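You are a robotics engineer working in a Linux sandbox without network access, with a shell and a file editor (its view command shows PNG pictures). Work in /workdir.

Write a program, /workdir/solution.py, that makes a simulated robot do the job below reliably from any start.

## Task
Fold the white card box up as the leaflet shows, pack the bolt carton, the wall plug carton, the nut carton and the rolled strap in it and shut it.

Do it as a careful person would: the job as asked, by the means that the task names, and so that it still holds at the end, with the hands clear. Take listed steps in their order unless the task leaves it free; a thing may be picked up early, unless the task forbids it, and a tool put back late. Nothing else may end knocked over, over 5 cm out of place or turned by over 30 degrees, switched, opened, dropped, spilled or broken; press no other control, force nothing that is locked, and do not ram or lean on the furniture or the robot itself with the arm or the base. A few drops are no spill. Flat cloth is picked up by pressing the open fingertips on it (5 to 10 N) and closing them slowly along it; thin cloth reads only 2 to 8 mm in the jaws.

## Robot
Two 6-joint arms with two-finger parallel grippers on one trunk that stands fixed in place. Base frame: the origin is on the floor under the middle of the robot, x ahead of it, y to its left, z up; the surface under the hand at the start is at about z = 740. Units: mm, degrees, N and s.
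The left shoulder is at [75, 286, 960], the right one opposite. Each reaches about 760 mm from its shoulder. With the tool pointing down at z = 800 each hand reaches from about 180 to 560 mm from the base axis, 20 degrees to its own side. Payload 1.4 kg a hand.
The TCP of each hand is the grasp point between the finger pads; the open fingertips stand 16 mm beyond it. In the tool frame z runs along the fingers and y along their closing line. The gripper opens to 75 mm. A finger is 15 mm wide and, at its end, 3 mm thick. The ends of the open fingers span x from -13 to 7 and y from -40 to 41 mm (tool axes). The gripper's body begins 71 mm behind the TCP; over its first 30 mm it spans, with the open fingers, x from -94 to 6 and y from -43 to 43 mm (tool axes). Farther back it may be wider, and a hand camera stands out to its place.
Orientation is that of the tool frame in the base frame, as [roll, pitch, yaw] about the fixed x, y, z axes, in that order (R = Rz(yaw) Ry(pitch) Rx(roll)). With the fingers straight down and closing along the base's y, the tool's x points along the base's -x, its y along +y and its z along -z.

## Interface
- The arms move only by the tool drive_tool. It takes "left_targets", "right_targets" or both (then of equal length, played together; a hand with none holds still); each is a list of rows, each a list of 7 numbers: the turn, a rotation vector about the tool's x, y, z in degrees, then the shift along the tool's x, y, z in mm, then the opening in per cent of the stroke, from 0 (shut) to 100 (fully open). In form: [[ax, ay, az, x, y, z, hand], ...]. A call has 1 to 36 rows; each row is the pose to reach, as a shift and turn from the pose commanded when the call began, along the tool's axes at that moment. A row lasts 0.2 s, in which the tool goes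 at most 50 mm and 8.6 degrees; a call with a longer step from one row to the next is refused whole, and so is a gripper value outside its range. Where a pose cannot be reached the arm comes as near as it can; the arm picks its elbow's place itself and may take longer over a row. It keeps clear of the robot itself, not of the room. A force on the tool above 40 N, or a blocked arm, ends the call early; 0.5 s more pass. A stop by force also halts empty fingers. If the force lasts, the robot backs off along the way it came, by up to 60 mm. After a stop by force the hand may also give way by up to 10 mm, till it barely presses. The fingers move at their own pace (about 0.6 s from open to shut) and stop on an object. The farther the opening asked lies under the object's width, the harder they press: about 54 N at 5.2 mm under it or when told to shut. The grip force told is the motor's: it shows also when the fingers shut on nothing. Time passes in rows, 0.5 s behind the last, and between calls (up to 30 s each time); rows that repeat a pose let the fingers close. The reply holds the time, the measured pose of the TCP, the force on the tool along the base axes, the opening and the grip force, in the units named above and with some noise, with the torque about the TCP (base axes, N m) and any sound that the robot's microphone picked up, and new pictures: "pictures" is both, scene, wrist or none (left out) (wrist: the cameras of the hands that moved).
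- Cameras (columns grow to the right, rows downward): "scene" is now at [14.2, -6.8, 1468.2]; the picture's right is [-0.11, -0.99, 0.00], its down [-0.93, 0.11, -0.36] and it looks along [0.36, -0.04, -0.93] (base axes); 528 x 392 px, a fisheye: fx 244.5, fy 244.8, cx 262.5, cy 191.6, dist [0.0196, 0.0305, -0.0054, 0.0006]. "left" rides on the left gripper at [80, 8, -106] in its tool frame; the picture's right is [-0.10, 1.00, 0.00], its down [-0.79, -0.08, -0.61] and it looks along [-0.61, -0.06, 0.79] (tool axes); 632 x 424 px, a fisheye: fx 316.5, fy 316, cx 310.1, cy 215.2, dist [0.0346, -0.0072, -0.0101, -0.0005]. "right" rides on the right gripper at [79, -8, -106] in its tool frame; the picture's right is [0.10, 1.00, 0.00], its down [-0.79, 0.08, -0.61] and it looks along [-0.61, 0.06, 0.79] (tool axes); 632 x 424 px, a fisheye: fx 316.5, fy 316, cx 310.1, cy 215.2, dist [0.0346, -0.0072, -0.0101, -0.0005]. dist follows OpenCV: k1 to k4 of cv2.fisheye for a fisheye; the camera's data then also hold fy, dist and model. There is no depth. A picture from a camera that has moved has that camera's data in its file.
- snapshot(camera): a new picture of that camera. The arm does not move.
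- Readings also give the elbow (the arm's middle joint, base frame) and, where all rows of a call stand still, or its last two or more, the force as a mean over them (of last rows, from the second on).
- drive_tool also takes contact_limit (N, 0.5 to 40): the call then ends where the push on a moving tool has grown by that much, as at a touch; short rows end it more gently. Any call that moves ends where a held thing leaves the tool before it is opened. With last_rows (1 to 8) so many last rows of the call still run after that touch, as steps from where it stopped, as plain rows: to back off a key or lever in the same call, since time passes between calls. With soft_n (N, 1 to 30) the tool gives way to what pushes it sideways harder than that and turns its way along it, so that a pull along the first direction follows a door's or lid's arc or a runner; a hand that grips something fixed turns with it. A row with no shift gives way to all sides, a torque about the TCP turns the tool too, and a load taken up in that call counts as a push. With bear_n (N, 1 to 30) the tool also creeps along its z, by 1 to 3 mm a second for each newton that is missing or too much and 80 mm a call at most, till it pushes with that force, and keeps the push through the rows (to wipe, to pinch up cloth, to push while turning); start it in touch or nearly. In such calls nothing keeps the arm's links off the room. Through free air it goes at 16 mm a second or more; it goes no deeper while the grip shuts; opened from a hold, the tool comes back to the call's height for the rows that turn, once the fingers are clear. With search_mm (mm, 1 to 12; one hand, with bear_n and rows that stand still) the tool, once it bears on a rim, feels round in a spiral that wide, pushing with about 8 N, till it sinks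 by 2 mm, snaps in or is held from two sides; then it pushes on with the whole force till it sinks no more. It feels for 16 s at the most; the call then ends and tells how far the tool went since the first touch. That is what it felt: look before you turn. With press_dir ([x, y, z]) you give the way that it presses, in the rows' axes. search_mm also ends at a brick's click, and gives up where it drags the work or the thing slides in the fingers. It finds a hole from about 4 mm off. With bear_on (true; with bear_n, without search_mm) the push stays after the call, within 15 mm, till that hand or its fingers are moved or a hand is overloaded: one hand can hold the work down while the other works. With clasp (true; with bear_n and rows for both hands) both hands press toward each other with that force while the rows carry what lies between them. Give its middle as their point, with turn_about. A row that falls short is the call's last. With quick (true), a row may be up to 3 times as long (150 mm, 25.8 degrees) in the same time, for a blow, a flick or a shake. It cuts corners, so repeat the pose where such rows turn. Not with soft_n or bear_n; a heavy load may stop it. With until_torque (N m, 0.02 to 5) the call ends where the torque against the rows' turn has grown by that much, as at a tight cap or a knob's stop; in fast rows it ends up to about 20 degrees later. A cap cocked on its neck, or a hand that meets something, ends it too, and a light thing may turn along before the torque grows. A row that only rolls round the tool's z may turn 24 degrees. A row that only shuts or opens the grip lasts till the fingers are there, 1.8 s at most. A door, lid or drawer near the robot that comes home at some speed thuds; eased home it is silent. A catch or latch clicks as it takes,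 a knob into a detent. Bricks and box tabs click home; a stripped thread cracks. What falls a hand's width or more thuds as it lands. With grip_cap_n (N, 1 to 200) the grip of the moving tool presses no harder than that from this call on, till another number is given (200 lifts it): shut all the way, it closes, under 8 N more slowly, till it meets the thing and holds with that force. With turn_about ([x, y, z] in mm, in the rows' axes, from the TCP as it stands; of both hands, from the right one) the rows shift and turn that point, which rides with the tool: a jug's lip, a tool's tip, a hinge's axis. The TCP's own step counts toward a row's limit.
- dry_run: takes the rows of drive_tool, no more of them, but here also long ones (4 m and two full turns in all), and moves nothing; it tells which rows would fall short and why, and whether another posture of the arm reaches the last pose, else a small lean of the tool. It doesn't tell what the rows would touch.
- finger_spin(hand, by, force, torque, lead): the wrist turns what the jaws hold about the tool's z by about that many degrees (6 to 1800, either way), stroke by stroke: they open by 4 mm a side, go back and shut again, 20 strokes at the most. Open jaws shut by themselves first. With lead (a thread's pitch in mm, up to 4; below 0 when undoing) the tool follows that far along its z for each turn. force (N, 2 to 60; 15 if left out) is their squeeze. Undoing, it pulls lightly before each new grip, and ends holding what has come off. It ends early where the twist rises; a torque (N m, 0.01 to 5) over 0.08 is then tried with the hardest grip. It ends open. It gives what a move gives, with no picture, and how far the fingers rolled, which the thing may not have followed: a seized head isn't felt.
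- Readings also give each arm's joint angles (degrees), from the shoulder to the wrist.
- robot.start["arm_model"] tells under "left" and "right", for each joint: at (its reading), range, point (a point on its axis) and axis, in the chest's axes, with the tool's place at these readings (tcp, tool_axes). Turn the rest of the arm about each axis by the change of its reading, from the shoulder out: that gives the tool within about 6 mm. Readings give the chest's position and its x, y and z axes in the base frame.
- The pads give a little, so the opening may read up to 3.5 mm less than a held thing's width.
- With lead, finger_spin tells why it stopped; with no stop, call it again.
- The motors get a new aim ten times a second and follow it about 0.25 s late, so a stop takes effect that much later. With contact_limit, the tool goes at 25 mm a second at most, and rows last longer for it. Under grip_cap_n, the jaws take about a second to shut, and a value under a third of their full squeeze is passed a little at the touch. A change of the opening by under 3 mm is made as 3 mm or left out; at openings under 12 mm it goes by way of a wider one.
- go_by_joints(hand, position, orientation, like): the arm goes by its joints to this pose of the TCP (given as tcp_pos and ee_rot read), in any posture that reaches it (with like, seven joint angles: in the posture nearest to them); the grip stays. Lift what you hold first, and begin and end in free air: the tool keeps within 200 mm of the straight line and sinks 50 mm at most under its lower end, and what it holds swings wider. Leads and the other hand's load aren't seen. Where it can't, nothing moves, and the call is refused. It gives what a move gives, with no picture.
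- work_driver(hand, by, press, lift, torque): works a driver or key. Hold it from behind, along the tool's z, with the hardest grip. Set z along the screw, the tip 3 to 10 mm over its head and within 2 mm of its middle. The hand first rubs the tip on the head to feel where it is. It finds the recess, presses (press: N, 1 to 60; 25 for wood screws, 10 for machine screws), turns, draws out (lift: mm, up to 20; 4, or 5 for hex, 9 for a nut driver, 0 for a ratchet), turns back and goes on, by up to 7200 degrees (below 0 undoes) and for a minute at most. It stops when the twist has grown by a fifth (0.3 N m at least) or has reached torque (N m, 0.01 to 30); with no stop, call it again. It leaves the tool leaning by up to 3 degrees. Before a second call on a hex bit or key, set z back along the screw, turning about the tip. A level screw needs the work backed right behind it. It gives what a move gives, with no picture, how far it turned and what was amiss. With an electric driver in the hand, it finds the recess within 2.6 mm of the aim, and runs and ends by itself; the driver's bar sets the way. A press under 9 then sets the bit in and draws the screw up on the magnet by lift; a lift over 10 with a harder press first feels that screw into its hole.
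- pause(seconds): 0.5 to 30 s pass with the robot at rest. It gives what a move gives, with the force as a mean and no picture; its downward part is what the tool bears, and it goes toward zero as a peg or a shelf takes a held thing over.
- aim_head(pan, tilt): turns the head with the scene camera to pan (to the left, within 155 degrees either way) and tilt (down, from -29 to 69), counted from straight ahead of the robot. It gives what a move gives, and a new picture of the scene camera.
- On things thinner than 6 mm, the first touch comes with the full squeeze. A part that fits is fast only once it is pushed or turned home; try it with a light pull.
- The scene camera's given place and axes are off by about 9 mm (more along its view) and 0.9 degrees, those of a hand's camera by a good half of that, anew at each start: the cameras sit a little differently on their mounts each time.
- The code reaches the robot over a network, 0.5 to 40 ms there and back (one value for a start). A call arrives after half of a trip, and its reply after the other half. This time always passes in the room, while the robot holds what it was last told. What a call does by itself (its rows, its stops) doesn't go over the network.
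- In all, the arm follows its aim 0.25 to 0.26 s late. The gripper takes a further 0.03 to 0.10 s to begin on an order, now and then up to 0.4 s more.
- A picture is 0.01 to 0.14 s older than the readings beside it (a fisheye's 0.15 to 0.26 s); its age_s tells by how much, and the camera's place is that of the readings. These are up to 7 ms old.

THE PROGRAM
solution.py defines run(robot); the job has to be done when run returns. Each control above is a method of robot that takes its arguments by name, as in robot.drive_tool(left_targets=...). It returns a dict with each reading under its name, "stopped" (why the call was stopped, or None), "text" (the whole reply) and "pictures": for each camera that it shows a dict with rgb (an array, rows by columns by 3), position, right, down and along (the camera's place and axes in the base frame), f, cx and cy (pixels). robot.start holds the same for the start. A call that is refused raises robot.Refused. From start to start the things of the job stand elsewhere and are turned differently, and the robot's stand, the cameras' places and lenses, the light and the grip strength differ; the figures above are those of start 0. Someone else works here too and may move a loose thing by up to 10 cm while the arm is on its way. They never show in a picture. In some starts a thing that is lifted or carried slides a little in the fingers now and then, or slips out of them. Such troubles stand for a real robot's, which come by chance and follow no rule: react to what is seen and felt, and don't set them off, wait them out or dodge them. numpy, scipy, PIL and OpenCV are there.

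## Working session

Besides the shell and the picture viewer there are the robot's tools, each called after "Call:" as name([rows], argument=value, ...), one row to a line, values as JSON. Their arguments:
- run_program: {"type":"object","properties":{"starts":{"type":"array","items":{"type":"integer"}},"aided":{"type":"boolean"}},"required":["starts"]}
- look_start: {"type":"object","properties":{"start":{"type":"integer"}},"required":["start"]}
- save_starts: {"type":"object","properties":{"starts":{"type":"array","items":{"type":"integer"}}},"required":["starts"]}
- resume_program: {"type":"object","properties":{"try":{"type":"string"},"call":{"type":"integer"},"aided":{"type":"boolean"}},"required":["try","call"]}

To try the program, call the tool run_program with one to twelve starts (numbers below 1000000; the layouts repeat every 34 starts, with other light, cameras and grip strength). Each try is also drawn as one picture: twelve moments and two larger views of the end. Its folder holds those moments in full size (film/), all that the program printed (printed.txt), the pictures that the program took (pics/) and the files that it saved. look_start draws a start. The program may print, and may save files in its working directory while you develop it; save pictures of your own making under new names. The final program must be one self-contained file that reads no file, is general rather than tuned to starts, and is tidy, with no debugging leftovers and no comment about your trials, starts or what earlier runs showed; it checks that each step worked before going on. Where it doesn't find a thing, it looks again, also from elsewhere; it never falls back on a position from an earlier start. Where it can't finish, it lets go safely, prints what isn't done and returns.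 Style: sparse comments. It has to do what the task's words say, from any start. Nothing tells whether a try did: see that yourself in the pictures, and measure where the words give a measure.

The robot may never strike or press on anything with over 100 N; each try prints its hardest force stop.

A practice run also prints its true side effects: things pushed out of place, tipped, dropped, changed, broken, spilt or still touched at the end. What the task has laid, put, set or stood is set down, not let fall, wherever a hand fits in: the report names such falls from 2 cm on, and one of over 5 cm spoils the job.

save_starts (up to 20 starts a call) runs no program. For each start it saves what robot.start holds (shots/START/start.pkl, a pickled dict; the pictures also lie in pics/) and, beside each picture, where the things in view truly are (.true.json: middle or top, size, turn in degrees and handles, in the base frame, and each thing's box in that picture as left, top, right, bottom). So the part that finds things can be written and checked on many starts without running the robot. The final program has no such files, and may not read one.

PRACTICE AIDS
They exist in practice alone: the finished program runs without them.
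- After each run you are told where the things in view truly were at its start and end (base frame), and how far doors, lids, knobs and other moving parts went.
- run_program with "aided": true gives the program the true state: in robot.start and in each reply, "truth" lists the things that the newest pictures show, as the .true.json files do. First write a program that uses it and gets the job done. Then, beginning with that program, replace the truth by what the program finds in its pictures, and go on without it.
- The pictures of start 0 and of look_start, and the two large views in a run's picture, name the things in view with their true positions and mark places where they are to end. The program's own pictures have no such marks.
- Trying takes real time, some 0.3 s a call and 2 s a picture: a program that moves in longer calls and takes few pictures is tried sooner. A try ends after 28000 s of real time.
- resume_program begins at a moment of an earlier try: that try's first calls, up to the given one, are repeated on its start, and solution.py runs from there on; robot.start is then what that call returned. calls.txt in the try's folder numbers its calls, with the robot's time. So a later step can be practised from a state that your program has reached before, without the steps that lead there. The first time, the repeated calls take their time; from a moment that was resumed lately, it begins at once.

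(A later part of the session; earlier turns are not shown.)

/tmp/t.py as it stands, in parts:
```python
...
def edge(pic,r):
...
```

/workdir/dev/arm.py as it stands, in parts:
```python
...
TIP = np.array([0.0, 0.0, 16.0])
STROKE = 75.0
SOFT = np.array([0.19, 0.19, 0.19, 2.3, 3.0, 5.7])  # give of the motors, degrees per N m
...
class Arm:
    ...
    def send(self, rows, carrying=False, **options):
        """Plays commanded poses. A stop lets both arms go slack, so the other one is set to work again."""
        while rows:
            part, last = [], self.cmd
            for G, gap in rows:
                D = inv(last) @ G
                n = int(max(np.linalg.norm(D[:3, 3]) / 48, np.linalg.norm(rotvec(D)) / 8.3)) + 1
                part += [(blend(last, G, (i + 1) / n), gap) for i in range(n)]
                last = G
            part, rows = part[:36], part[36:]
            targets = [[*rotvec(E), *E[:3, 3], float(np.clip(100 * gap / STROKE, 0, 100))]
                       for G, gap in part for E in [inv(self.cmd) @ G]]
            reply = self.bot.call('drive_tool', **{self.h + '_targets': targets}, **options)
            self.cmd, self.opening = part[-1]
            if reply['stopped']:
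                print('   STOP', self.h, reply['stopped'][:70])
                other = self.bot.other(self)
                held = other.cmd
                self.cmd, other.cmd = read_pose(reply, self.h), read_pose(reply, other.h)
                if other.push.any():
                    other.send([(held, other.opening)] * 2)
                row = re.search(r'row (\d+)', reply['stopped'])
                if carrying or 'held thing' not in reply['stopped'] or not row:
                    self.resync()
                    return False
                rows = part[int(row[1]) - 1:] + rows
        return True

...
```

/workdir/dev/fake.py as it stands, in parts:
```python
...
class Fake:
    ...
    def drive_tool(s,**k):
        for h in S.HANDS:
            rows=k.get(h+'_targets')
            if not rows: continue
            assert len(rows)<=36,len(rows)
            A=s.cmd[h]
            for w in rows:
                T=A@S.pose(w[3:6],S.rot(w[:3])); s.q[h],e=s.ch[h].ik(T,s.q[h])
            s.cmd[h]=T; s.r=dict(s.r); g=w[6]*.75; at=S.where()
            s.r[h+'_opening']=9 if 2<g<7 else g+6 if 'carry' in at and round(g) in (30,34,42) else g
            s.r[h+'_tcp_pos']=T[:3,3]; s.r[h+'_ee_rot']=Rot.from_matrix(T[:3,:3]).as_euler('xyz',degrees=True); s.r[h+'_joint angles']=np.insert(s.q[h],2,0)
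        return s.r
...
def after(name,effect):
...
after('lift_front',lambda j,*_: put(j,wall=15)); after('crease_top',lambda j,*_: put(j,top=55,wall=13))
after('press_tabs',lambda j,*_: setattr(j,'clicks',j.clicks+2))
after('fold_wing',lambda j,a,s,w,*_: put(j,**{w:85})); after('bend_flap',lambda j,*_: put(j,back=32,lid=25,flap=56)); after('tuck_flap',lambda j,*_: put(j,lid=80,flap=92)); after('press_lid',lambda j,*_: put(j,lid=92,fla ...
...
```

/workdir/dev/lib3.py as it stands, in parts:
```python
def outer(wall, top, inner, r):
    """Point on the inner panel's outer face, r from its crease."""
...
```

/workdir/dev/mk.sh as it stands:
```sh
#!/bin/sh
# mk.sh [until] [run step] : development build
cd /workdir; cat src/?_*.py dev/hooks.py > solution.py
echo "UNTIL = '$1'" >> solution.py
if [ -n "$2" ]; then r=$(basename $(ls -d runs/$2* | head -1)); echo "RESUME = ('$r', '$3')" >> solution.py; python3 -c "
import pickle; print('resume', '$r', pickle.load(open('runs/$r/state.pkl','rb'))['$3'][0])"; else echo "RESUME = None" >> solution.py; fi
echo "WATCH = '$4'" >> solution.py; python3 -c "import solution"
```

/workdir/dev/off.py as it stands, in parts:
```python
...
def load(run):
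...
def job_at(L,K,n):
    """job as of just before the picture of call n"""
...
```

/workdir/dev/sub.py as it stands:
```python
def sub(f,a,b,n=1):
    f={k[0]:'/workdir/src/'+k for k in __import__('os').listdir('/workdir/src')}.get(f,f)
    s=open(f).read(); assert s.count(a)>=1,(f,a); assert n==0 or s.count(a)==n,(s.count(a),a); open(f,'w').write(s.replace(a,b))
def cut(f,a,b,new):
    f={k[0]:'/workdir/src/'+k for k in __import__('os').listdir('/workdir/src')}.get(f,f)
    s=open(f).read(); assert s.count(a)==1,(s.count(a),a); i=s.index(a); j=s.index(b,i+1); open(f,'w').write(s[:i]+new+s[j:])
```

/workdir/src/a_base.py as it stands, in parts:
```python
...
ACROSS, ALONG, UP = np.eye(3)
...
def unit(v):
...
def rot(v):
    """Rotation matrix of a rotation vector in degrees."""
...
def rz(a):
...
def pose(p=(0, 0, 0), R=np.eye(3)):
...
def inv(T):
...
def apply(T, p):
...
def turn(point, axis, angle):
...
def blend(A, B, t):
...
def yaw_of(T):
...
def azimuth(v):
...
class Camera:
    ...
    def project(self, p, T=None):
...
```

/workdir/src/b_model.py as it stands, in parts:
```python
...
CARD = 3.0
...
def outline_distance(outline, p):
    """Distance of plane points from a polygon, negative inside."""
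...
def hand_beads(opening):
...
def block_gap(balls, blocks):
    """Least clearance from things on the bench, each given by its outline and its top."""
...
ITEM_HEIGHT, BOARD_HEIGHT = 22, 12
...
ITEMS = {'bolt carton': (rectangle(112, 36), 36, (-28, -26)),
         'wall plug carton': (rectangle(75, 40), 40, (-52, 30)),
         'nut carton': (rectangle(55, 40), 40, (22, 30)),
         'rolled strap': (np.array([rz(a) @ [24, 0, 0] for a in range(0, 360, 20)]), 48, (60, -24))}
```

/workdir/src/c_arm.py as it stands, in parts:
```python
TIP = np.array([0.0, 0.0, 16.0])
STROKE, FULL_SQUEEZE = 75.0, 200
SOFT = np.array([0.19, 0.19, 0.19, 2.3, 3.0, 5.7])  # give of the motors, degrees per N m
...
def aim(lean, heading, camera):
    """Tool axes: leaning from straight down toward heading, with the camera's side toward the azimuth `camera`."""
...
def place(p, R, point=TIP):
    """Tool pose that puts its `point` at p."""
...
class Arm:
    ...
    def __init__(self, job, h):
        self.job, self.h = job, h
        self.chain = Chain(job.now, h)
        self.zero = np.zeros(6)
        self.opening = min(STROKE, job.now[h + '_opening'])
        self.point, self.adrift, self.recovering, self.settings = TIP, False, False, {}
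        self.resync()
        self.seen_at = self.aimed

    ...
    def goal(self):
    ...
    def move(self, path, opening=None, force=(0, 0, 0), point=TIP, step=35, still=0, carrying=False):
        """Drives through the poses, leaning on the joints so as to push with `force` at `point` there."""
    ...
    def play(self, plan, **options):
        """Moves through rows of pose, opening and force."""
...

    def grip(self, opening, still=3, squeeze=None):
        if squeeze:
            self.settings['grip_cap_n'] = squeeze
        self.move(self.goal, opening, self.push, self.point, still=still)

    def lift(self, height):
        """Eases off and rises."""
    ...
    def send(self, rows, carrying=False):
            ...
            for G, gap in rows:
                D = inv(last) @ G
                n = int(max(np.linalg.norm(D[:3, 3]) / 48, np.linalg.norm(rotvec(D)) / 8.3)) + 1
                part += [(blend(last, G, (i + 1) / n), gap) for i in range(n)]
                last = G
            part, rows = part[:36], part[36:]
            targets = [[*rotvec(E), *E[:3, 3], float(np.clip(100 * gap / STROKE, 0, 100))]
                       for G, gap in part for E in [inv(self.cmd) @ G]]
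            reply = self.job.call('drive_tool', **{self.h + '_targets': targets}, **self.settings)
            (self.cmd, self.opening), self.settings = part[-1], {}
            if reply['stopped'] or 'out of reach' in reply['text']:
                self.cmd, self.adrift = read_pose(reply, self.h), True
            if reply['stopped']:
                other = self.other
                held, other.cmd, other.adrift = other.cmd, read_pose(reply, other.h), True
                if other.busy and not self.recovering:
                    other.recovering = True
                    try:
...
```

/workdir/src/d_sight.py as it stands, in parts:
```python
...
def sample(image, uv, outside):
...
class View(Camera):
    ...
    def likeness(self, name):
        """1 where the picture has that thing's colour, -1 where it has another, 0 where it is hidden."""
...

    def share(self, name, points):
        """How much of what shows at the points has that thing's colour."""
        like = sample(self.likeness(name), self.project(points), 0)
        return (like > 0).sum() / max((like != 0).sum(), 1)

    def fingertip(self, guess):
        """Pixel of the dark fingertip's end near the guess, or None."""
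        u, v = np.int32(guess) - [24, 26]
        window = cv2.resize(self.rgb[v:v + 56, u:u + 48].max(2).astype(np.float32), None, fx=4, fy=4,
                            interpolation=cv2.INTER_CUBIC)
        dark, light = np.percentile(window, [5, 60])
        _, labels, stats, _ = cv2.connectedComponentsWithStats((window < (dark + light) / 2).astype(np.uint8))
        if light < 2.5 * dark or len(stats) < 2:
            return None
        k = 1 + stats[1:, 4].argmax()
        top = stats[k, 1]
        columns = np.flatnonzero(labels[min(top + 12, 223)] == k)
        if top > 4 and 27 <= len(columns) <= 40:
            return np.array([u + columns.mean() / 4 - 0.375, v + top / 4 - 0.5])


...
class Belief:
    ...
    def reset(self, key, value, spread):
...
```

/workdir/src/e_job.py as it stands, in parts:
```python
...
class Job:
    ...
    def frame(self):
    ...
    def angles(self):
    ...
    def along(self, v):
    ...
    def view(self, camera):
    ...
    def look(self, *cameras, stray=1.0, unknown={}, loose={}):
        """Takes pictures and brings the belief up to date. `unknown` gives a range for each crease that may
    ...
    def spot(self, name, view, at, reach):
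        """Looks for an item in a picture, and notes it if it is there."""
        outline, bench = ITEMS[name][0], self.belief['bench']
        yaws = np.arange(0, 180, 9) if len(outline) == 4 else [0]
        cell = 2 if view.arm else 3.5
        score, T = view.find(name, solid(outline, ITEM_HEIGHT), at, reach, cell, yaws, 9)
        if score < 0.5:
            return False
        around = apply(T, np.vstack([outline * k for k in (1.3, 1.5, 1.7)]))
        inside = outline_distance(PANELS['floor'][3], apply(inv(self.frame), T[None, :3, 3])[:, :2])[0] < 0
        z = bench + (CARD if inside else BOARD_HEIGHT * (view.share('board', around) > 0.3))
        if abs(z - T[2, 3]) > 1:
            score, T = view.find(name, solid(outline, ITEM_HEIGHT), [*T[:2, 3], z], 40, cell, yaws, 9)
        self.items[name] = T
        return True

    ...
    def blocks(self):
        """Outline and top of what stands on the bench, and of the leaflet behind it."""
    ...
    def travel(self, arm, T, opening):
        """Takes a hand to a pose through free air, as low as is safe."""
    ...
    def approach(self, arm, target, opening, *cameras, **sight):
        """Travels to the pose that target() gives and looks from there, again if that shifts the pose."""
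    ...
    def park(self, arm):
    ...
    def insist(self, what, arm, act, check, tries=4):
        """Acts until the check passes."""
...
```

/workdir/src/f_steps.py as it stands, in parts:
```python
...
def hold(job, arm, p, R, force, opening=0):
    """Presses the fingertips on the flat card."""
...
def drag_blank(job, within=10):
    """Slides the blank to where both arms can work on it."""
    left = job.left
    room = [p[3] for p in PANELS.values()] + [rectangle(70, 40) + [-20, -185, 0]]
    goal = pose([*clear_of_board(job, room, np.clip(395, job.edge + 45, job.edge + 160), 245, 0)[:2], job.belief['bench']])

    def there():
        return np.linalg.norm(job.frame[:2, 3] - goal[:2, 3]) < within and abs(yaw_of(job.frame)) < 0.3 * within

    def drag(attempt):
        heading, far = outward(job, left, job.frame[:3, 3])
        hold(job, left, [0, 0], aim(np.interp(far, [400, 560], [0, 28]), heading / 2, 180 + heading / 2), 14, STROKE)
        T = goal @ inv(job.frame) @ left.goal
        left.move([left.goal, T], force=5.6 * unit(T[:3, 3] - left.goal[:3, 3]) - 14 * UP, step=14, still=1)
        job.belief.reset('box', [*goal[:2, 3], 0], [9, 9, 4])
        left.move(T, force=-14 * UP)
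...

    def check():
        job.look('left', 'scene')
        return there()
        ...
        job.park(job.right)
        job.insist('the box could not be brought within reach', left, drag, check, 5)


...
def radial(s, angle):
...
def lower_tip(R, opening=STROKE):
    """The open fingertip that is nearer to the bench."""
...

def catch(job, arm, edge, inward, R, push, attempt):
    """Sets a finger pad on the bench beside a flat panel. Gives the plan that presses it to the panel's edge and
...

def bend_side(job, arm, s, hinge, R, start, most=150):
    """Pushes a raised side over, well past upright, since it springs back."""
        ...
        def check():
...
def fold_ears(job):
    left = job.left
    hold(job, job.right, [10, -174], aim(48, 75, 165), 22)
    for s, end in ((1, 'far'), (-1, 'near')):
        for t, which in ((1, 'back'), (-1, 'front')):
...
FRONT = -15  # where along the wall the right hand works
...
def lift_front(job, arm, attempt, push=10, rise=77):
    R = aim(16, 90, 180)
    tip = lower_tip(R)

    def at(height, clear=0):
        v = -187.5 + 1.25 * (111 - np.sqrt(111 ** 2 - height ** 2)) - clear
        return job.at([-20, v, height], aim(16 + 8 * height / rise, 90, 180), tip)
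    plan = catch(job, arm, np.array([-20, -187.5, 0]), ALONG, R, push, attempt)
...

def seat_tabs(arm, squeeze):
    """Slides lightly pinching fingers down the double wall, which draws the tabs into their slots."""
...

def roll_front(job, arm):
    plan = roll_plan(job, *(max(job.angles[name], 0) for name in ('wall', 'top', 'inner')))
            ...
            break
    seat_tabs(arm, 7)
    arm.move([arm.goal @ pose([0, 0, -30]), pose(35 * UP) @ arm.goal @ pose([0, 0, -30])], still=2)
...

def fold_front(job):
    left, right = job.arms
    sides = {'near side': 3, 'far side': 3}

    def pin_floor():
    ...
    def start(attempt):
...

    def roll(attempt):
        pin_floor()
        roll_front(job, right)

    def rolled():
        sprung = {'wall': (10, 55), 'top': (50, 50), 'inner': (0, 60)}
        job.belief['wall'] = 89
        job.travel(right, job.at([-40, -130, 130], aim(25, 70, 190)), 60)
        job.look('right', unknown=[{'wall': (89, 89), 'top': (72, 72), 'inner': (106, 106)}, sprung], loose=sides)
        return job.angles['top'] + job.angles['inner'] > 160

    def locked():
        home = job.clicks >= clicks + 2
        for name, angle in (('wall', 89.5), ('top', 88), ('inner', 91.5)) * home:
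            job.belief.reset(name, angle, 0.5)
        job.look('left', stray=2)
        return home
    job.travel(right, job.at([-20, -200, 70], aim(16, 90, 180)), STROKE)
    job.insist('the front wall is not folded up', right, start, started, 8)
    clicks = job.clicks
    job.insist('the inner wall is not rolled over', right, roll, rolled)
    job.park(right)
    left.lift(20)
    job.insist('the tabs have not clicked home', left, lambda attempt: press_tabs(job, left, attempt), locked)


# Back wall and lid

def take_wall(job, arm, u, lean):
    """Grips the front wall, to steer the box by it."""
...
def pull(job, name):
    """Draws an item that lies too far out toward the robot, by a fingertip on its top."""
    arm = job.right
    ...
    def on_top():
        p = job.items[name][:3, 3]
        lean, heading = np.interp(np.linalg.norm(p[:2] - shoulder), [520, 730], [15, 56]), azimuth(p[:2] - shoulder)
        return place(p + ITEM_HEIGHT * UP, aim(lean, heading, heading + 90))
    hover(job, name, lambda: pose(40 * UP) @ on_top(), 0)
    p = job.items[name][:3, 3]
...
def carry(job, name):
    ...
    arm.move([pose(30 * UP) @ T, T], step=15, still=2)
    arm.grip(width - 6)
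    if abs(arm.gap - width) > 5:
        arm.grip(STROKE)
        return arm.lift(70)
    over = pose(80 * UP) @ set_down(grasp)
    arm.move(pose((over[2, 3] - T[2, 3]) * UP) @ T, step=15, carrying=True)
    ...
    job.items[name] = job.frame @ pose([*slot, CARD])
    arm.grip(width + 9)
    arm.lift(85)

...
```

```bash
cd /workdir && cat > /tmp/e.py <<'E'
exec(open('/workdir/dev/sub.py').read())
# catch
cut('f','def catch(job','def bend_side','''def corner_first(R):
    """Cocks the hand so that one corner of the lower fingertip is both lowest and foremost: axes, and that corner."""
    tip = lower_tip(R)
    return R @ rot([0, 9, 9 * np.sign(tip[1])]), tip - [5, 0, 0]


def catch(job, arm, edge, inward, R, push, attempt):
    """Sets a fingertip on the bench beside a flat panel. Gives the plan that presses it to the panel's edge and
    starts to rise, so that it takes the edge along."""
    (R, tip), depth = corner_first(R), (-4, -6, -3, -8)[attempt % 4]
    beside = np.r_[(edge - (7 + 2 * (attempt % 3)) * inward)[:2], 0]
    job.approach(arm, lambda: job.at(beside + 16 * UP, R, tip), STROKE)
    arm.move(job.at(beside + depth * UP, R, tip), step=9, point=tip, still=1)
    heights = [depth, depth, *np.arange(depth, 1, 0.8), 2, 4, 6]
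    return [(job.at([*edge[:2], z], R, tip), STROKE, min(1, 0.5 + 0.5 * i) * push * job.along(inward))
            for i, z in enumerate(heights)]


def lift_side(job, arm, s, hinge, R, attempt, push=10):
    out, (cocked, tip) = s * ACROSS, corner_first(R)

    def at(angle, clear=0):
        return job.at(hinge + 53 * radial(s, angle) - 4 * UP + clear * out, cocked, tip)
    plan = catch(job, arm, hinge + 53 * out, -out, R, push, attempt)
    plan += [(at(t), STROKE, job.along(push * (t - 85) / 75 * radial(s, t / 2) + 2 * radial(s, t + 90))) for t in range(14, 51, 6)]
    arm.play(plan, step=8, point=tip, still=2)
    clear = job.at(hinge + 53 * radial(s, 28) + 16 * out + 40 * UP, aim(-s * 5, 180, 90), tip)
    arm.move([at(40, 3), at(28, 8), at(28, 16), clear], point=tip, still=2)


''')
sub('f','''    R = aim(16, 90, 180)
    tip = lower_tip(R)
''','''    R = aim(16, 90, 180)
    tip = corner_first(R)[1]
''')
sub('f',"return job.at([-20, v, height], aim(16 + 8 * height / rise, 90, 180), tip)","return job.at([-20, v, height], *corner_first(aim(16 + 8 * height / rise, 90, 180)))")
# front wall
cut('f','def seat_tabs','def roll_front','')
cut('f','''    seat_tabs(arm, 7)''','def fold_front','''    arm.move(plan[-1][0], force=-2 * UP)


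def lock_tabs(job, arm, pincher, attempt):
    """Presses on the top of the pinched wall, so that the tabs drop into their slots as the pinch opens."""
    R, spot = aim(8, 180, 90), np.array([68, -72.5 + (0, 3, -3)[attempt % 3], 57])
    clicks = job.clicks
    for name, angle in (('wall', 89.5), ('top', 74), ('inner', 105)):
        job.belief.reset(name, angle, 1)
    if arm.busy:
        arm.lift(20)
    job.approach(arm, lambda: job.at(spot + 22 * UP, R), 0, stray=2, loose={'near side': 3, 'far side': 3})
    arm.move([job.at(spot, R)] * 2, force=[-3 * UP, -8 * UP], step=8, still=1)
    for force in (8, 14, 20):
        arm.move(arm.goal, force=-force * UP)
        pincher.grip(16 if job.clicks == clicks else 30, 4)
        if job.clicks > clicks:
            break
        pincher.grip(3)
    pincher.grip(30)
    arm.move([arm.goal] * 2, force=[-14 * UP, -20 * UP], still=3)
    arm.lift(50)


''')
cut('f','''    def roll(attempt):''','# Back wall and lid','''    def roll(attempt):
        if job.angles['top'] + job.angles['inner'] > 160:
            take_wall(job, right, FRONT, 42)
        else:
            pin_floor()
            roll_front(job, right)
        if 7 < right.gap < 17:
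            lock_tabs(job, left, right, attempt)
        right.grip(30)
        right.move([right.goal @ pose([0, 0, -30]), pose(35 * UP) @ right.goal @ pose([0, 0, -30])], still=2)

    def locked():
        home, job.clicks = job.clicks > 0, 0
        job.belief['wall'] = 89
        job.travel(right, job.at([-40, -130, 130], aim(25, 70, 190)), 60)
        standing = {'wall': (89, 89), 'top': (88, 88) if home else (72, 72), 'inner': (92, 92) if home else (106, 106)}
        sprung = {'wall': (10, 55), 'top': (50, 50), 'inner': (0, 60)}
        job.look('right', 'scene', stray=2, unknown=[standing, sprung], loose={'near side': 3, 'far side': 3})
        return home and job.angles['top'] + job.angles['inner'] > 160
    job.travel(right, job.at([-20, -200, 70], aim(16, 90, 180)), STROKE)
    job.insist('the front wall is not folded up', right, start, started, 8)
    job.clicks = 0
    job.insist("the inner wall's tabs have not clicked home", right, roll, locked, 5)
    for name, angle in (('wall', 89.5), ('top', 88), ('inner', 91.5)):
        job.belief.reset(name, angle, 0.2)
    job.park(right)


''')
sub('f',"    sides = {'near side': 3, 'far side': 3}\n","")
sub('c','''    def grip(self, opening, still=3, squeeze=None):
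        if squeeze:
            self.settings['grip_cap_n'] = squeeze
''','''    def grip(self, opening, still=3):
''')
sub('c',"self.point, self.adrift, self.recovering, self.settings = TIP, False, False, {}","self.point, self.adrift, self.recovering = TIP, False, False")
sub('c',"**{self.h + '_targets': targets}, **self.settings)","**{self.h + '_targets': targets})")
sub('c',"(self.cmd, self.opening), self.settings = part[-1], {}","self.cmd, self.opening = part[-1]")
sub('c',"STROKE, FULL_SQUEEZE = 75.0, 200","STROKE = 75.0")
# drag
cut('f','''        T = goal @ inv(job.frame) @ left.goal''','''    def check():
        job.look('left', 'scene')''','''        start, end = left.goal, goal @ inv(job.frame) @ left.goal
        # The blank turns only while it slides, so a short way gets a detour.
        short = np.linalg.norm(end[:3, 3] - start[:3, 3]) < 50 and abs(yaw_of(job.frame)) > 2
        end = turn(end[:3, 3], UP, np.clip(-0.4 * yaw_of(job.frame), -3, 3)) @ end
        for T in [pose(50 * ALONG) @ blend(start, end, 0.8)] * int(short) + [end]:
            left.move([left.goal, T], force=6.5 * unit(T[:3, 3] - left.goal[:3, 3]) - 14 * UP, step=14, still=1)
        job.belief.reset('box', [*goal[:2, 3], 0], [9, 9, 4])
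        left.move(end, force=-14 * UP)
        left.lift(90)

''')
sub('f','''    def there():
        return np.linalg.norm(job.frame[:2, 3] - goal[:2, 3]) < within and abs(yaw_of(job.frame)) < 0.3 * within
''','''    limits = iter(within * np.array([1, 1, 1.2, 1.5, 2, 2.5, 3]))

    def there():
        limit = next(limits)
        return np.linalg.norm(job.frame[:2, 3] - goal[:2, 3]) < limit and abs(yaw_of(job.frame)) < 0.3 * limit
''')
sub('f',"245, 0)[:2], job.belief['bench']])\n\n","245, 0)[:2], job.belief['bench']])\n")
sub('f',"left, drag, check, 5)","left, drag, check, 6)")
# pull
sub('f','''        p = job.items[name][:3, 3]
        lean, heading = np.interp(np.linalg.norm(p[:2] - shoulder), [520, 730], [15, 56]), azimuth(p[:2] - shoulder)
        return place(p + ITEM_HEIGHT * UP, aim(lean, heading, heading + 90))
''','''        item = job.items[name]
        heading = azimuth(item[:2, 3] - shoulder)
        line = item[:3, 3] + np.outer(np.arange(20), rz(heading) @ ACROSS)
        p = line[outline_distance(apply(item, ITEMS[name][0])[:, :2], line[:, :2]) < -3][-1]
        return place(p + ITEM_HEIGHT * UP, aim(np.interp(np.linalg.norm(p[:2] - shoulder), [520, 730], [15, 56]), heading, heading + 90))
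''')
sub('f','by a fingertip on its top.','by a fingertip near the far edge of its top.')
sub('/workdir/dev/fake.py',"after('press_tabs'","after('lock_tabs'")
E
python3 /tmp/e.py; sh dev/mk.sh; python3 dev/fake.py 0 16 10 3 8 | cut -c1-200; python3 dev/pv.py 063_start16 311r 331r 325r 312r
```

```text
layout 0 310.0: all steps done
   travel<locked<fold_front right gap=-12
   travel<park<fold_front right gap=-7
   pull<carry<pack right block=-2
layout 16 360.0: all steps done
   lift_front<start<fold_front right elbow=29
   travel<locked<fold_front right gap=-14
   travel<park<fold_front right gap=-9
   pull<carry<pack right block=-4
layout 10 210.0: all steps done
   travel<approach<catch left block=-3
   catch<lift_side<fold_sides left block=-2
   lift_side<fold_sides left block=-4
   bend_side<fold_sides left block=-7
   hold<fold_ears right block=-12
   roll<fold_front right plate=3
   travel<locked<fold_front right gap=-8
   travel<park<fold_front right gap=-9
layout 3 260.0: all steps done
   hold<fold_ears right block=-12
   travel<locked<fold_front right gap=-11
   travel<park<fold_front right gap=-7
   pull<carry<pack right block=-4
layout 8 310.0: all steps done
   travel<locked<fold_front right gap=-11
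   travel<park<fold_front right gap=-7
   pull<carry<pack right block=-6
```

```bash
cd /workdir && cat > /tmp/e.py <<'E'
exec(open('/workdir/dev/sub.py').read())
sub('f','''        job.belief['wall'] = 89
        job.travel(right''','''        job.belief['wall'] = 89
        if not left.busy:
            job.travel(left, job.at([20, 50, 110], aim(22, -90, 180)), 0)
        job.travel(right''')
E
python3 /tmp/e.py; sh dev/mk.sh; python3 dev/fake.py 0 16 | cut -c1-200
```

```text
layout 0 310.0: all steps done
   pull<carry<pack right block=-2
layout 16 360.0: all steps done
   lift_front<start<fold_front right elbow=29
   pull<carry<pack right block=-4
```

View /workdir/pics/m.png

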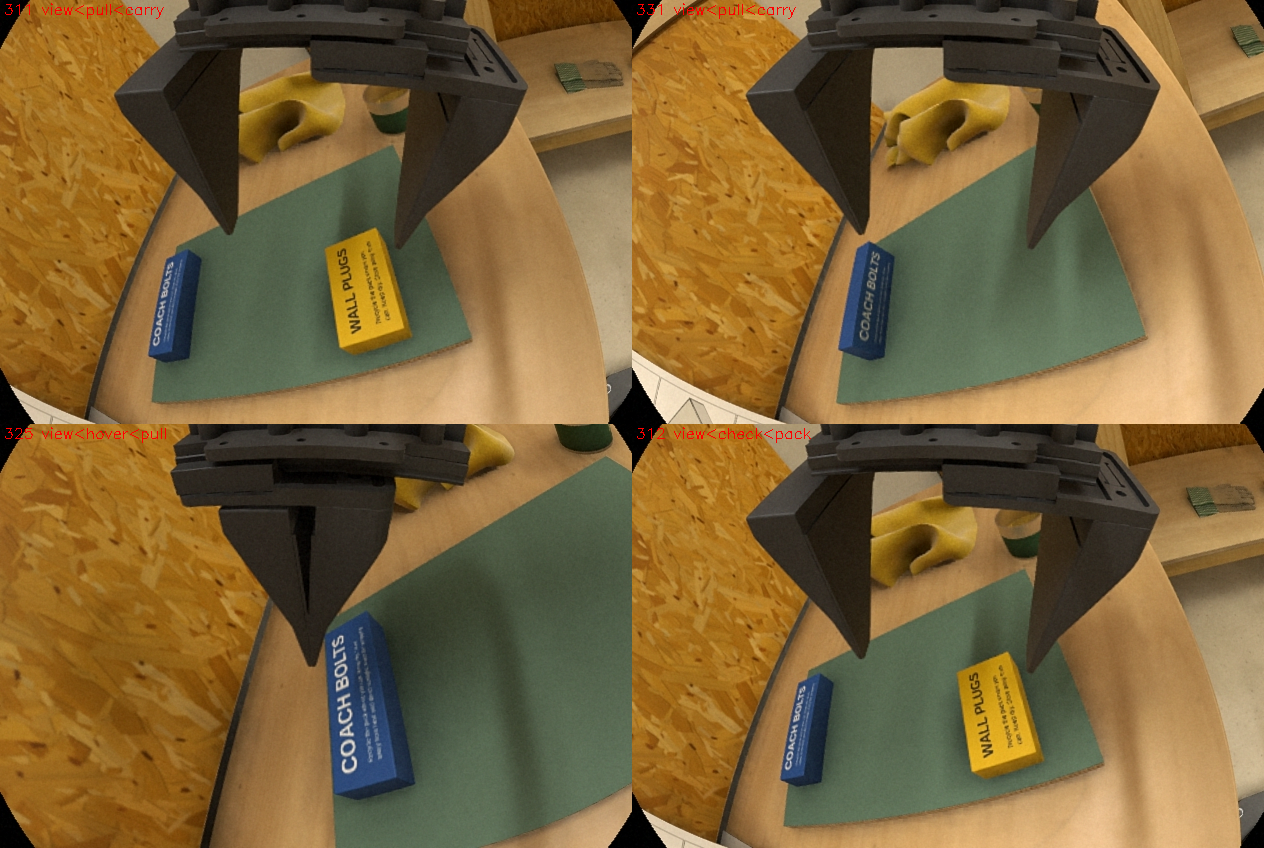

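```bash
cd /workdir && cat > /tmp/t.py <<'E'
exec(open('/workdir/dev/off.py').read())
L,K=load('063_start16'); ims=[]
for n in (311,312):
    job,_=job_at(L,K,n); v=job.view('right'); like=v.likeness('board')
    print(v.white, job.items['wall plug carton'][:3,3])
    print(job.spot('wall plug carton',v,np.array([510,-260,753.]),130), job.items['wall plug carton'][:3,3])
    T=job.items['wall plug carton']; outline=ITEMS['wall plug carton'][0]
    around = apply(T, np.vstack([outline * k for k in (1.3, 1.5, 1.7)])); print(v.share('board',around), sample(like,v.project(around),0))
    ims.append(cv2.cvtColor(np.uint8(like*127+128),cv2.COLOR_GRAY2BGR)[::-1,::-1])
cv2.imwrite('pics/m.png',np.hstack(ims))
E
python3 /tmp/t.py
```

```text
[ 0.1 -0.1] [ 637.7 -292.6  753.2]
[311] <module> spot wall plug carton right [ 509. -260.  753.] ('err', array([7.8, 3. , 1. ]), 2, 'tilt', 0)
True [ 508.8 -260.   753. ]
0.3333333333333333 [-1.   0.7  0.  -1.  -1.  -1.   0.   1.  -1.  -1.   0.   1. ]
[ 0.1 -0.1] [ 637.7 -292.6  753.2]
[312] <module> spot wall plug carton right [ 509. -260.  753.] ('err', array([7.8, 3. , 1. ]), 2, 'tilt', 0)
True [ 508.8 -260.   753. ]
0.4 [-1.   0.6  0.  -1.  -1.  -1.   0.   1.  -1.  -1.   1.   1. ]
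```

```bash
cd /workdir && cat > /tmp/e.py <<'E'
exec(open('/workdir/dev/sub.py').read())
sub('e',"        around = apply(T, np.vstack([outline * k for k in (1.3, 1.5, 1.7)]))\n",
"""        grid = np.c_[np.mgrid[-80:81:5, -50:51:5].reshape(2, -1).T, np.zeros(33 * 21)]
        around = view.project(apply(T, grid[np.abs(outline_distance(outline[:, :2], grid[:, :2]) - 14) < 9]))
        board, wood = ((sample(view.likeness(ground), around, 0) > 0).sum() for ground in ('board', 'wood'))
""")
sub('e',"BOARD_HEIGHT * (view.share('board', around) > 0.3))","BOARD_HEIGHT * (board > 0.7 * wood))")
cut('d','    def share(self','    def fingertip','')
sub('f','''    arm.grip(width - 6)
    if abs(arm.gap - width) > 5:
        arm.grip(STROKE)
        return arm.lift(70)
''','''    arm.grip(ITEM_HEIGHT - 7, 4)
    if min(abs(arm.gap - width), abs(arm.gap - ITEM_HEIGHT - 1)) > 5:
        arm.grip(STROKE)
        return arm.lift(70)
''')
sub('f',"    arm.grip(width + 9)\n","    arm.grip(arm.gap + 11)\n")
sub('f','''    hold(job, job.right, [10, -174], aim(48, 75, 165), 22)
''','''    for R in (aim(lean, 75, 165) for lean in (48, 44, 40, 36)):
        hand = hand_beads(0)
        if block_gap(np.c_[apply(job.at([10, -174, CARD], R), hand[:, :3]), hand[:, 3]], job.blocks()) > 4:
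            break
    hold(job, job.right, [10, -174], R, 22)
''')
sub('/workdir/dev/fake.py',"g+6 if 'carry' in at and round(g) in (30,34,42) else g","22 if 'carry' in at and round(g)==15 else g")
E
python3 /tmp/e.py; sh dev/mk.sh; (python3 dev/fake.py 1 3 9 10 21 | cut -c1-200 > /tmp/a.txt &  python3 dev/fake.py 26 33 27 30 | cut -c1-200; wait; cat /tmp/a.txt)
```

```text
layout 26 310.0: all steps done
   hold<fold_ears right block=-12
   pull<carry<pack right block=-3
layout 33 310.0: all steps done
   hold<fold_ears right block=-11
   pull<carry<pack right block=-2
layout 27 360.0: all steps done
   lift_front<start<fold_front right elbow=29
   pull<carry<pack right block=-4
layout 30 210.0: all steps done
   travel<approach<catch left block=-3
   catch<lift_side<fold_sides left block=-2
   lift_side<fold_sides left block=-4
   bend_side<fold_sides left block=-7
   roll<fold_front right plate=3
layout 1 310.0: all steps done
   hold<fold_ears right block=-12
   lift_front<start<fold_front right elbow=17
   travel<approach<lock_tabs left elbow=30
   pull<carry<pack right block=-3
layout 3 260.0: all steps done
   hold<fold_ears right block=-12
   pull<carry<pack right block=-4
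layout 9 260.0: all steps done
   hold<fold_ears right block=-12
layout 10 210.0: all steps done
   travel<approach<catch left block=-3
   catch<lift_side<fold_sides left block=-2
   lift_side<fold_sides left block=-4
   bend_side<fold_sides left block=-7
   hold<fold_ears right block=-12
   roll<fold_front right plate=3
layout 21 210.0: all steps done
   travel<approach<catch left block=-3
   catch<lift_side<fold_sides left block=-2
   lift_side<fold_sides left block=-4
   travel<bend_side<fold_sides left
   bend_side<fold_sides left block=-7
   hold<fold_ears right block=-12
   roll<fold_front right plate=3
   pull<carry<pack right block=-3
   travel<hover<pull right elbow=19
```

```bash
cd /workdir; wc -l src/*; cat src/a_base.py src/b_model.py
```

```text
  149 src/a_base.py
  131 src/b_model.py
  175 src/c_arm.py
  398 src/d_sight.py
  208 src/e_job.py
  780 src/f_steps.py
 1841 total
import itertools
import re

import numpy as np
import cv2
from scipy.ndimage import grey_dilation, map_coordinates
from scipy.spatial.distance import cdist
from scipy.spatial.transform import Rotation as Rot

HANDS = ('left', 'right')
DOWN = np.diag([-1.0, 1.0, -1.0])
ACROSS, ALONG, UP = np.eye(3)


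class Failed(Exception):
    """A step could not be done."""


class Stopped(Failed):
    """A move ended early."""


def unit(v):
    v = np.asarray(v, float)
    return v / np.linalg.norm(v)


def rot(v):
    """Rotation matrix of a rotation vector in degrees."""
    return cv2.Rodrigues(np.radians(np.asarray(v, float)))[0]


def rotvec(R):
    return Rot.from_matrix(R[:3, :3]).as_rotvec(degrees=True)


def rx(a):
    return rot([a, 0, 0])


def rz(a):
    return rot([0, 0, a])


def pose(p=(0, 0, 0), R=np.eye(3)):
    T = np.eye(4)
    T[:3, :3], T[:3, 3] = R, p
    return T


def inv(T):
    return pose(-T[:3, :3].T @ T[:3, 3], T[:3, :3].T)


def apply(T, p):
    return np.asarray(p, float) @ T[:3, :3].T + T[:3, 3]


def turn(point, axis, angle):
    R = rot(np.asarray(axis, float) * angle)
    return pose(point - R @ point, R)


def blend(A, B, t):
    return pose(A[:3, 3] + t * (B[:3, 3] - A[:3, 3]), A[:3, :3] @ rot(t * rotvec(A[:3, :3].T @ B[:3, :3])))


def yaw_of(T):
    return azimuth(T[:, 0])


def azimuth(v):
    return np.degrees(np.arctan2(v[1], v[0]))


def read_pose(r, h):
    return pose(r[h + '_tcp_pos'], Rot.from_euler('xyz', r[h + '_ee_rot'], degrees=True).as_matrix())


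class Chain:
    """Kinematics of one arm in the base frame."""

    def __init__(self, start, h):
        m = start['arm_model'][h]
        k = [i for i, r in enumerate(m['range']) if r[1] > r[0]]
        self.k = k
        chest = np.round(np.array(start['chest position']) / 10) * 10
        self.at = np.array(m['at'])[k]
        self.lo, self.hi = np.array(m['range'])[k].T
        self.point = np.array(m['point'])[k] + chest
        self.axis = np.array([unit(a) for a in np.array(m['axis'])[k]])
        self.tool = pose(m['tcp'] + chest, Rot.from_matrix(np.array(m['tool_axes']).T).as_matrix())

    def fk(self, q):
        T, pts, axes = np.eye(4), [], []
        for p, a, d in zip(self.point, self.axis, q - self.at):
            pts.append(apply(T, p))
            axes.append(T[:3, :3] @ a)
            T = T @ turn(p, a, d)
        return T @ self.tool, np.array(pts), np.array(axes)

    def ik(self, goal, q, steps=40):
        q = np.array(q, float)
        for _ in range(steps):
            T, pts, axes = self.fk(q)
            e = np.r_[goal[:3, 3] - T[:3, 3], 3 * rotvec(goal[:3, :3] @ T[:3, :3].T)]
            if np.abs(e).max() < 0.05:
                break
            J = np.vstack([np.radians(np.cross(axes, T[:3, 3] - pts)).T, 3 * axes.T])
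            dq = np.linalg.solve(J.T @ J + 0.01 * np.eye(6), J.T @ e)
            q = np.clip(q + dq * min(1, 25 / np.abs(dq).max()), self.lo, self.hi)
        return q, np.linalg.norm(e)


class Camera:
    """Fisheye camera; T is its pose in whatever frame the points are given in."""

    def __init__(self, pic):
        self.rgb = pic.get('rgb')
        self.f = np.array([pic['f'], pic.get('fy', pic['f'])])
        self.c = np.array([pic['cx'], pic['cy']])
        self.k = np.array(pic.get('dist', [0, 0, 0, 0]), float)
        R = np.array([pic['right'], pic['down'], pic['along']], float).T
        self.T = pose(pic['position'], Rot.from_matrix(R).as_matrix())

    def warp(self, t):
        t2 = t * t
        return t * (1 + t2 * (self.k[0] + t2 * (self.k[1] + t2 * (self.k[2] + t2 * self.k[3]))))

    def pixel(self, q):
        r = np.hypot(q[..., 0], q[..., 1]) + 1e-9
        t = np.minimum(np.arctan2(r, q[..., 2]), 1.5)
        return q[..., :2] * (self.warp(t) / r)[..., None] * self.f + self.c

    def project(self, p, T=None):
        return self.pixel(apply(inv(self.T if T is None else T), p))

    def ray(self, uv):
        d = (np.asarray(uv, float) - self.c) / self.f
        td = np.linalg.norm(d, axis=-1) + 1e-9
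        t = td.copy()
        for _ in range(8):
            t = t * td / self.warp(t)
        return np.concatenate([d * (np.sin(t) / td)[..., None], np.cos(t)[..., None]], -1)

    def on_plane(self, uv, z, T=None):
        T = self.T if T is None else T
        d = self.ray(uv) @ T[:3, :3].T
        return T[:3, 3] + d * ((z - T[2, 3]) / d[..., 2])[..., None]


# The blank, in its own frame: origin under the middle of the floor, x across, y toward the lid.
CARD = 3.0


def mirrored(half):
    return half + [(-x, y) for x, y in half[::-1]]


def make_panels():
    """name: (parent, point on the crease, crease axis, outline)"""
    p = {'floor': (None, (0, 0), (1, 0), mirrored([(101.5, -76.5), (101.5, 76.5)])),
         'wall': ('floor', (0, -76.6), (-1, 0), mirrored([(98, -129.6), (98, -76.6)])),
         'top': ('wall', (0, -129.6), (-1, 0), mirrored([(98, -136.3), (98, -129.6)])),
         'inner': ('top', (0, -136.3), (-1, 0), mirrored([(40, -187.5), (41, -190), (73, -190), (74, -187.5),
                                                          (96, -187.5), (98, -136.3)])),
         'back': ('floor', (0, 76.6), (1, 0), mirrored([(98, 76.6), (98, 129.9)])),
         'lid': ('back', (0, 129.9), (1, 0), mirrored([(97, 129.9), (97, 273)])),
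         'flap': ('lid', (0, 273), (1, 0), mirrored([(93, 273), (81, 318)]))}
    for s, end in ((-1, 'near'), (1, 'far')):
        def shape(points, t=1):
            points = [(s * x, t * y) for x, y in points]
            return points[::s * t]
        p[end + ' side'] = ('floor', (s * 101.5, 0), (0, -s),
                            shape([(101.5, -74), (154.5, -74), (154.5, 74), (101.5, 74)]))
        for t, which in ((-1, 'front'), (1, 'back')):
            p[f'{end} {which} ear'] = (end + ' side', (0, t * 73.2), (t, 0),
                                       shape([(104, 73.2), (153, 73.2), (153, 113), (143, 132), (104, 132)], t))
        p[end + ' wing'] = ('lid', (s * 97, 0), (0, -s),
                            shape([(97, 135), (110, 139), (122, 150), (133, 166), (142, 186), (142, 249), (97, 266)]))
    return {k: (parent, np.r_[at, CARD / 2], np.r_[axis, 0.0], np.array(outline, float))
            for k, (parent, at, axis, outline) in p.items()}


PANELS = make_panels()


def unfold(frame, angles):
    """Pose of each panel: it takes points of the flat blank to where they now are."""
    poses = {}
    for name, (parent, at, axis, _) in PANELS.items():
        poses[name] = frame if parent is None else poses[parent] @ turn(at, axis, angles.get(name, 0))
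    return poses


def outline_distance(outline, p):
    """Distance of plane points from a polygon, negative inside."""
    a, d = outline, np.roll(outline, -1, 0) - outline
    w = p[:, None] - a
    t = np.clip((w * d).sum(2) / (d * d).sum(1), 0, 1)
    gap = np.linalg.norm(w - t[..., None] * d, axis=2).min(1)
    spans = (w[..., 1] >= 0) != (w[..., 1] >= d[:, 1])
    beyond = (w[..., 0] * d[:, 1] - w[..., 1] * d[:, 0]) * d[:, 1] < 0
    return np.where((spans & beyond).sum(1) % 2, -gap, gap)


def beads(capsules):
    """Rows of x, y, z, radius along capsules."""
    return np.vstack([np.c_[np.linspace(a, b, n), np.linspace(*np.broadcast_to(r, 2), n)]
                      for a, b, r in capsules for n in [int(np.linalg.norm(np.subtract(b, a)) / np.min(r) / 0.8) + 2]])


def hand_beads(opening):
    parts = [((x, -32, z), (x, 32, z), 12) for x in (-84, -64, -44, -24, -5) for z in (-82, -93)]
    parts += [((-44, 0, -110), (-44, 0, -150), 31), ((-10, 0, -112), (75, 0, -122), 11), ((88, -6, -118), (88, 6, -118), 20)]
    for s in (-1, 1):
        for z, back in ((14, -5), (8, -10), (1, -15), (-7, -20), (-16, -25), (-26, -32), (-37, -42), (-48, -55), (-60, -80)):
            r = 1.5 + 0.125 * (16 - z)
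            y = s * (opening / 2 + r)
            parts.append(((7 - r, y, z), (back + r, y, z), r))
    return beads(parts)


def arm_beads(chain, q, opening):
    """Spheres that fill the arm and the hand, in the base frame."""
    T, p, axis = chain.fk(q)
    along = rot(13.7 * axis[2]) @ unit(p[3] - p[2])
    knee = p[3] - 195 * along
    arm = beads([(p[0], p[1], 45), (p[1], p[2], 34), (p[2], knee, 46), (knee, p[3], 28), (p[2], p[3], 28),
                 (p[3] - 6 * axis[3], p[3] + 6 * axis[3], 35), (p[3], p[4], 30), (p[4] - 45 * axis[4], p[4] + 35 * axis[4], 35)])
    hand = hand_beads(opening)
    return np.vstack([arm, np.c_[apply(T, hand[:, :3]), hand[:, 3]]])


def bead_gap(a, b):
    return (cdist(a[:, :3], b[:, :3]) - a[:, 3:] - b[:, 3]).min()


def plate_gap(balls):
    """Clearance from the plate that carries the arms."""
    b = balls[balls[:, 3] < 40]
    return (np.hypot(np.maximum(b[:, 0] - 160, 0), np.maximum(b[:, 2] - 860, 0)) - b[:, 3]).min()


def block_gap(balls, blocks):
    """Least clearance from things on the bench, each given by its outline and its top."""
    return min([(np.hypot(np.maximum(outline_distance(outline, balls[:, :2]), 0), np.maximum(balls[:, 2] - top, 0))
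                 - balls[:, 3]).min() for outline, top in blocks], default=999)


def card_gaps(balls, poses):
    """Least clearance between the spheres and each panel."""
    gaps = {}
    for name, T in poses.items():
        p = apply(inv(T), balls[:, :3])
        side = np.maximum(outline_distance(PANELS[name][3], p[:, :2]), 0)
        gaps[name] = (np.hypot(side, np.maximum(np.abs(p[:, 2] - CARD / 2) - CARD / 2, 0)) - balls[:, 3]).min()
    return gaps


def touching(poses, name, point, R, opening=0, tip=(0, 0, 16)):
    """Tool pose with the tip at a panel's point, backed off its outer face until the hand just touches it."""
    hand, out = hand_beads(opening), -poses[name][:3, 2]
    T = pose(apply(poses[name], point) + 70 * out - R @ tip, R)
    for _ in range(12):
        T[:3, 3] -= out * card_gaps(np.c_[apply(T, hand[:, :3]), hand[:, 3]], {name: poses[name]})[name]
    return T


def rectangle(length, width):
    return np.array([(1, -1, 0), (1, 1, 0), (-1, 1, 0), (-1, -1, 0)]) * [length / 2, width / 2, 0]


ITEM_HEIGHT, BOARD_HEIGHT = 22, 12
BOARD = rectangle(190, 280)
# name: (outline, width in the jaws, place on the box's floor)
ITEMS = {'bolt carton': (rectangle(112, 36), 36, (-28, -26)),
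         'wall plug carton': (rectangle(75, 40), 40, (-52, 30)),
         'nut carton': (rectangle(55, 40), 40, (22, 30)),
         'rolled strap': (np.array([rz(a) @ [24, 0, 0] for a in range(0, 360, 20)]), 48, (60, -24))}
```

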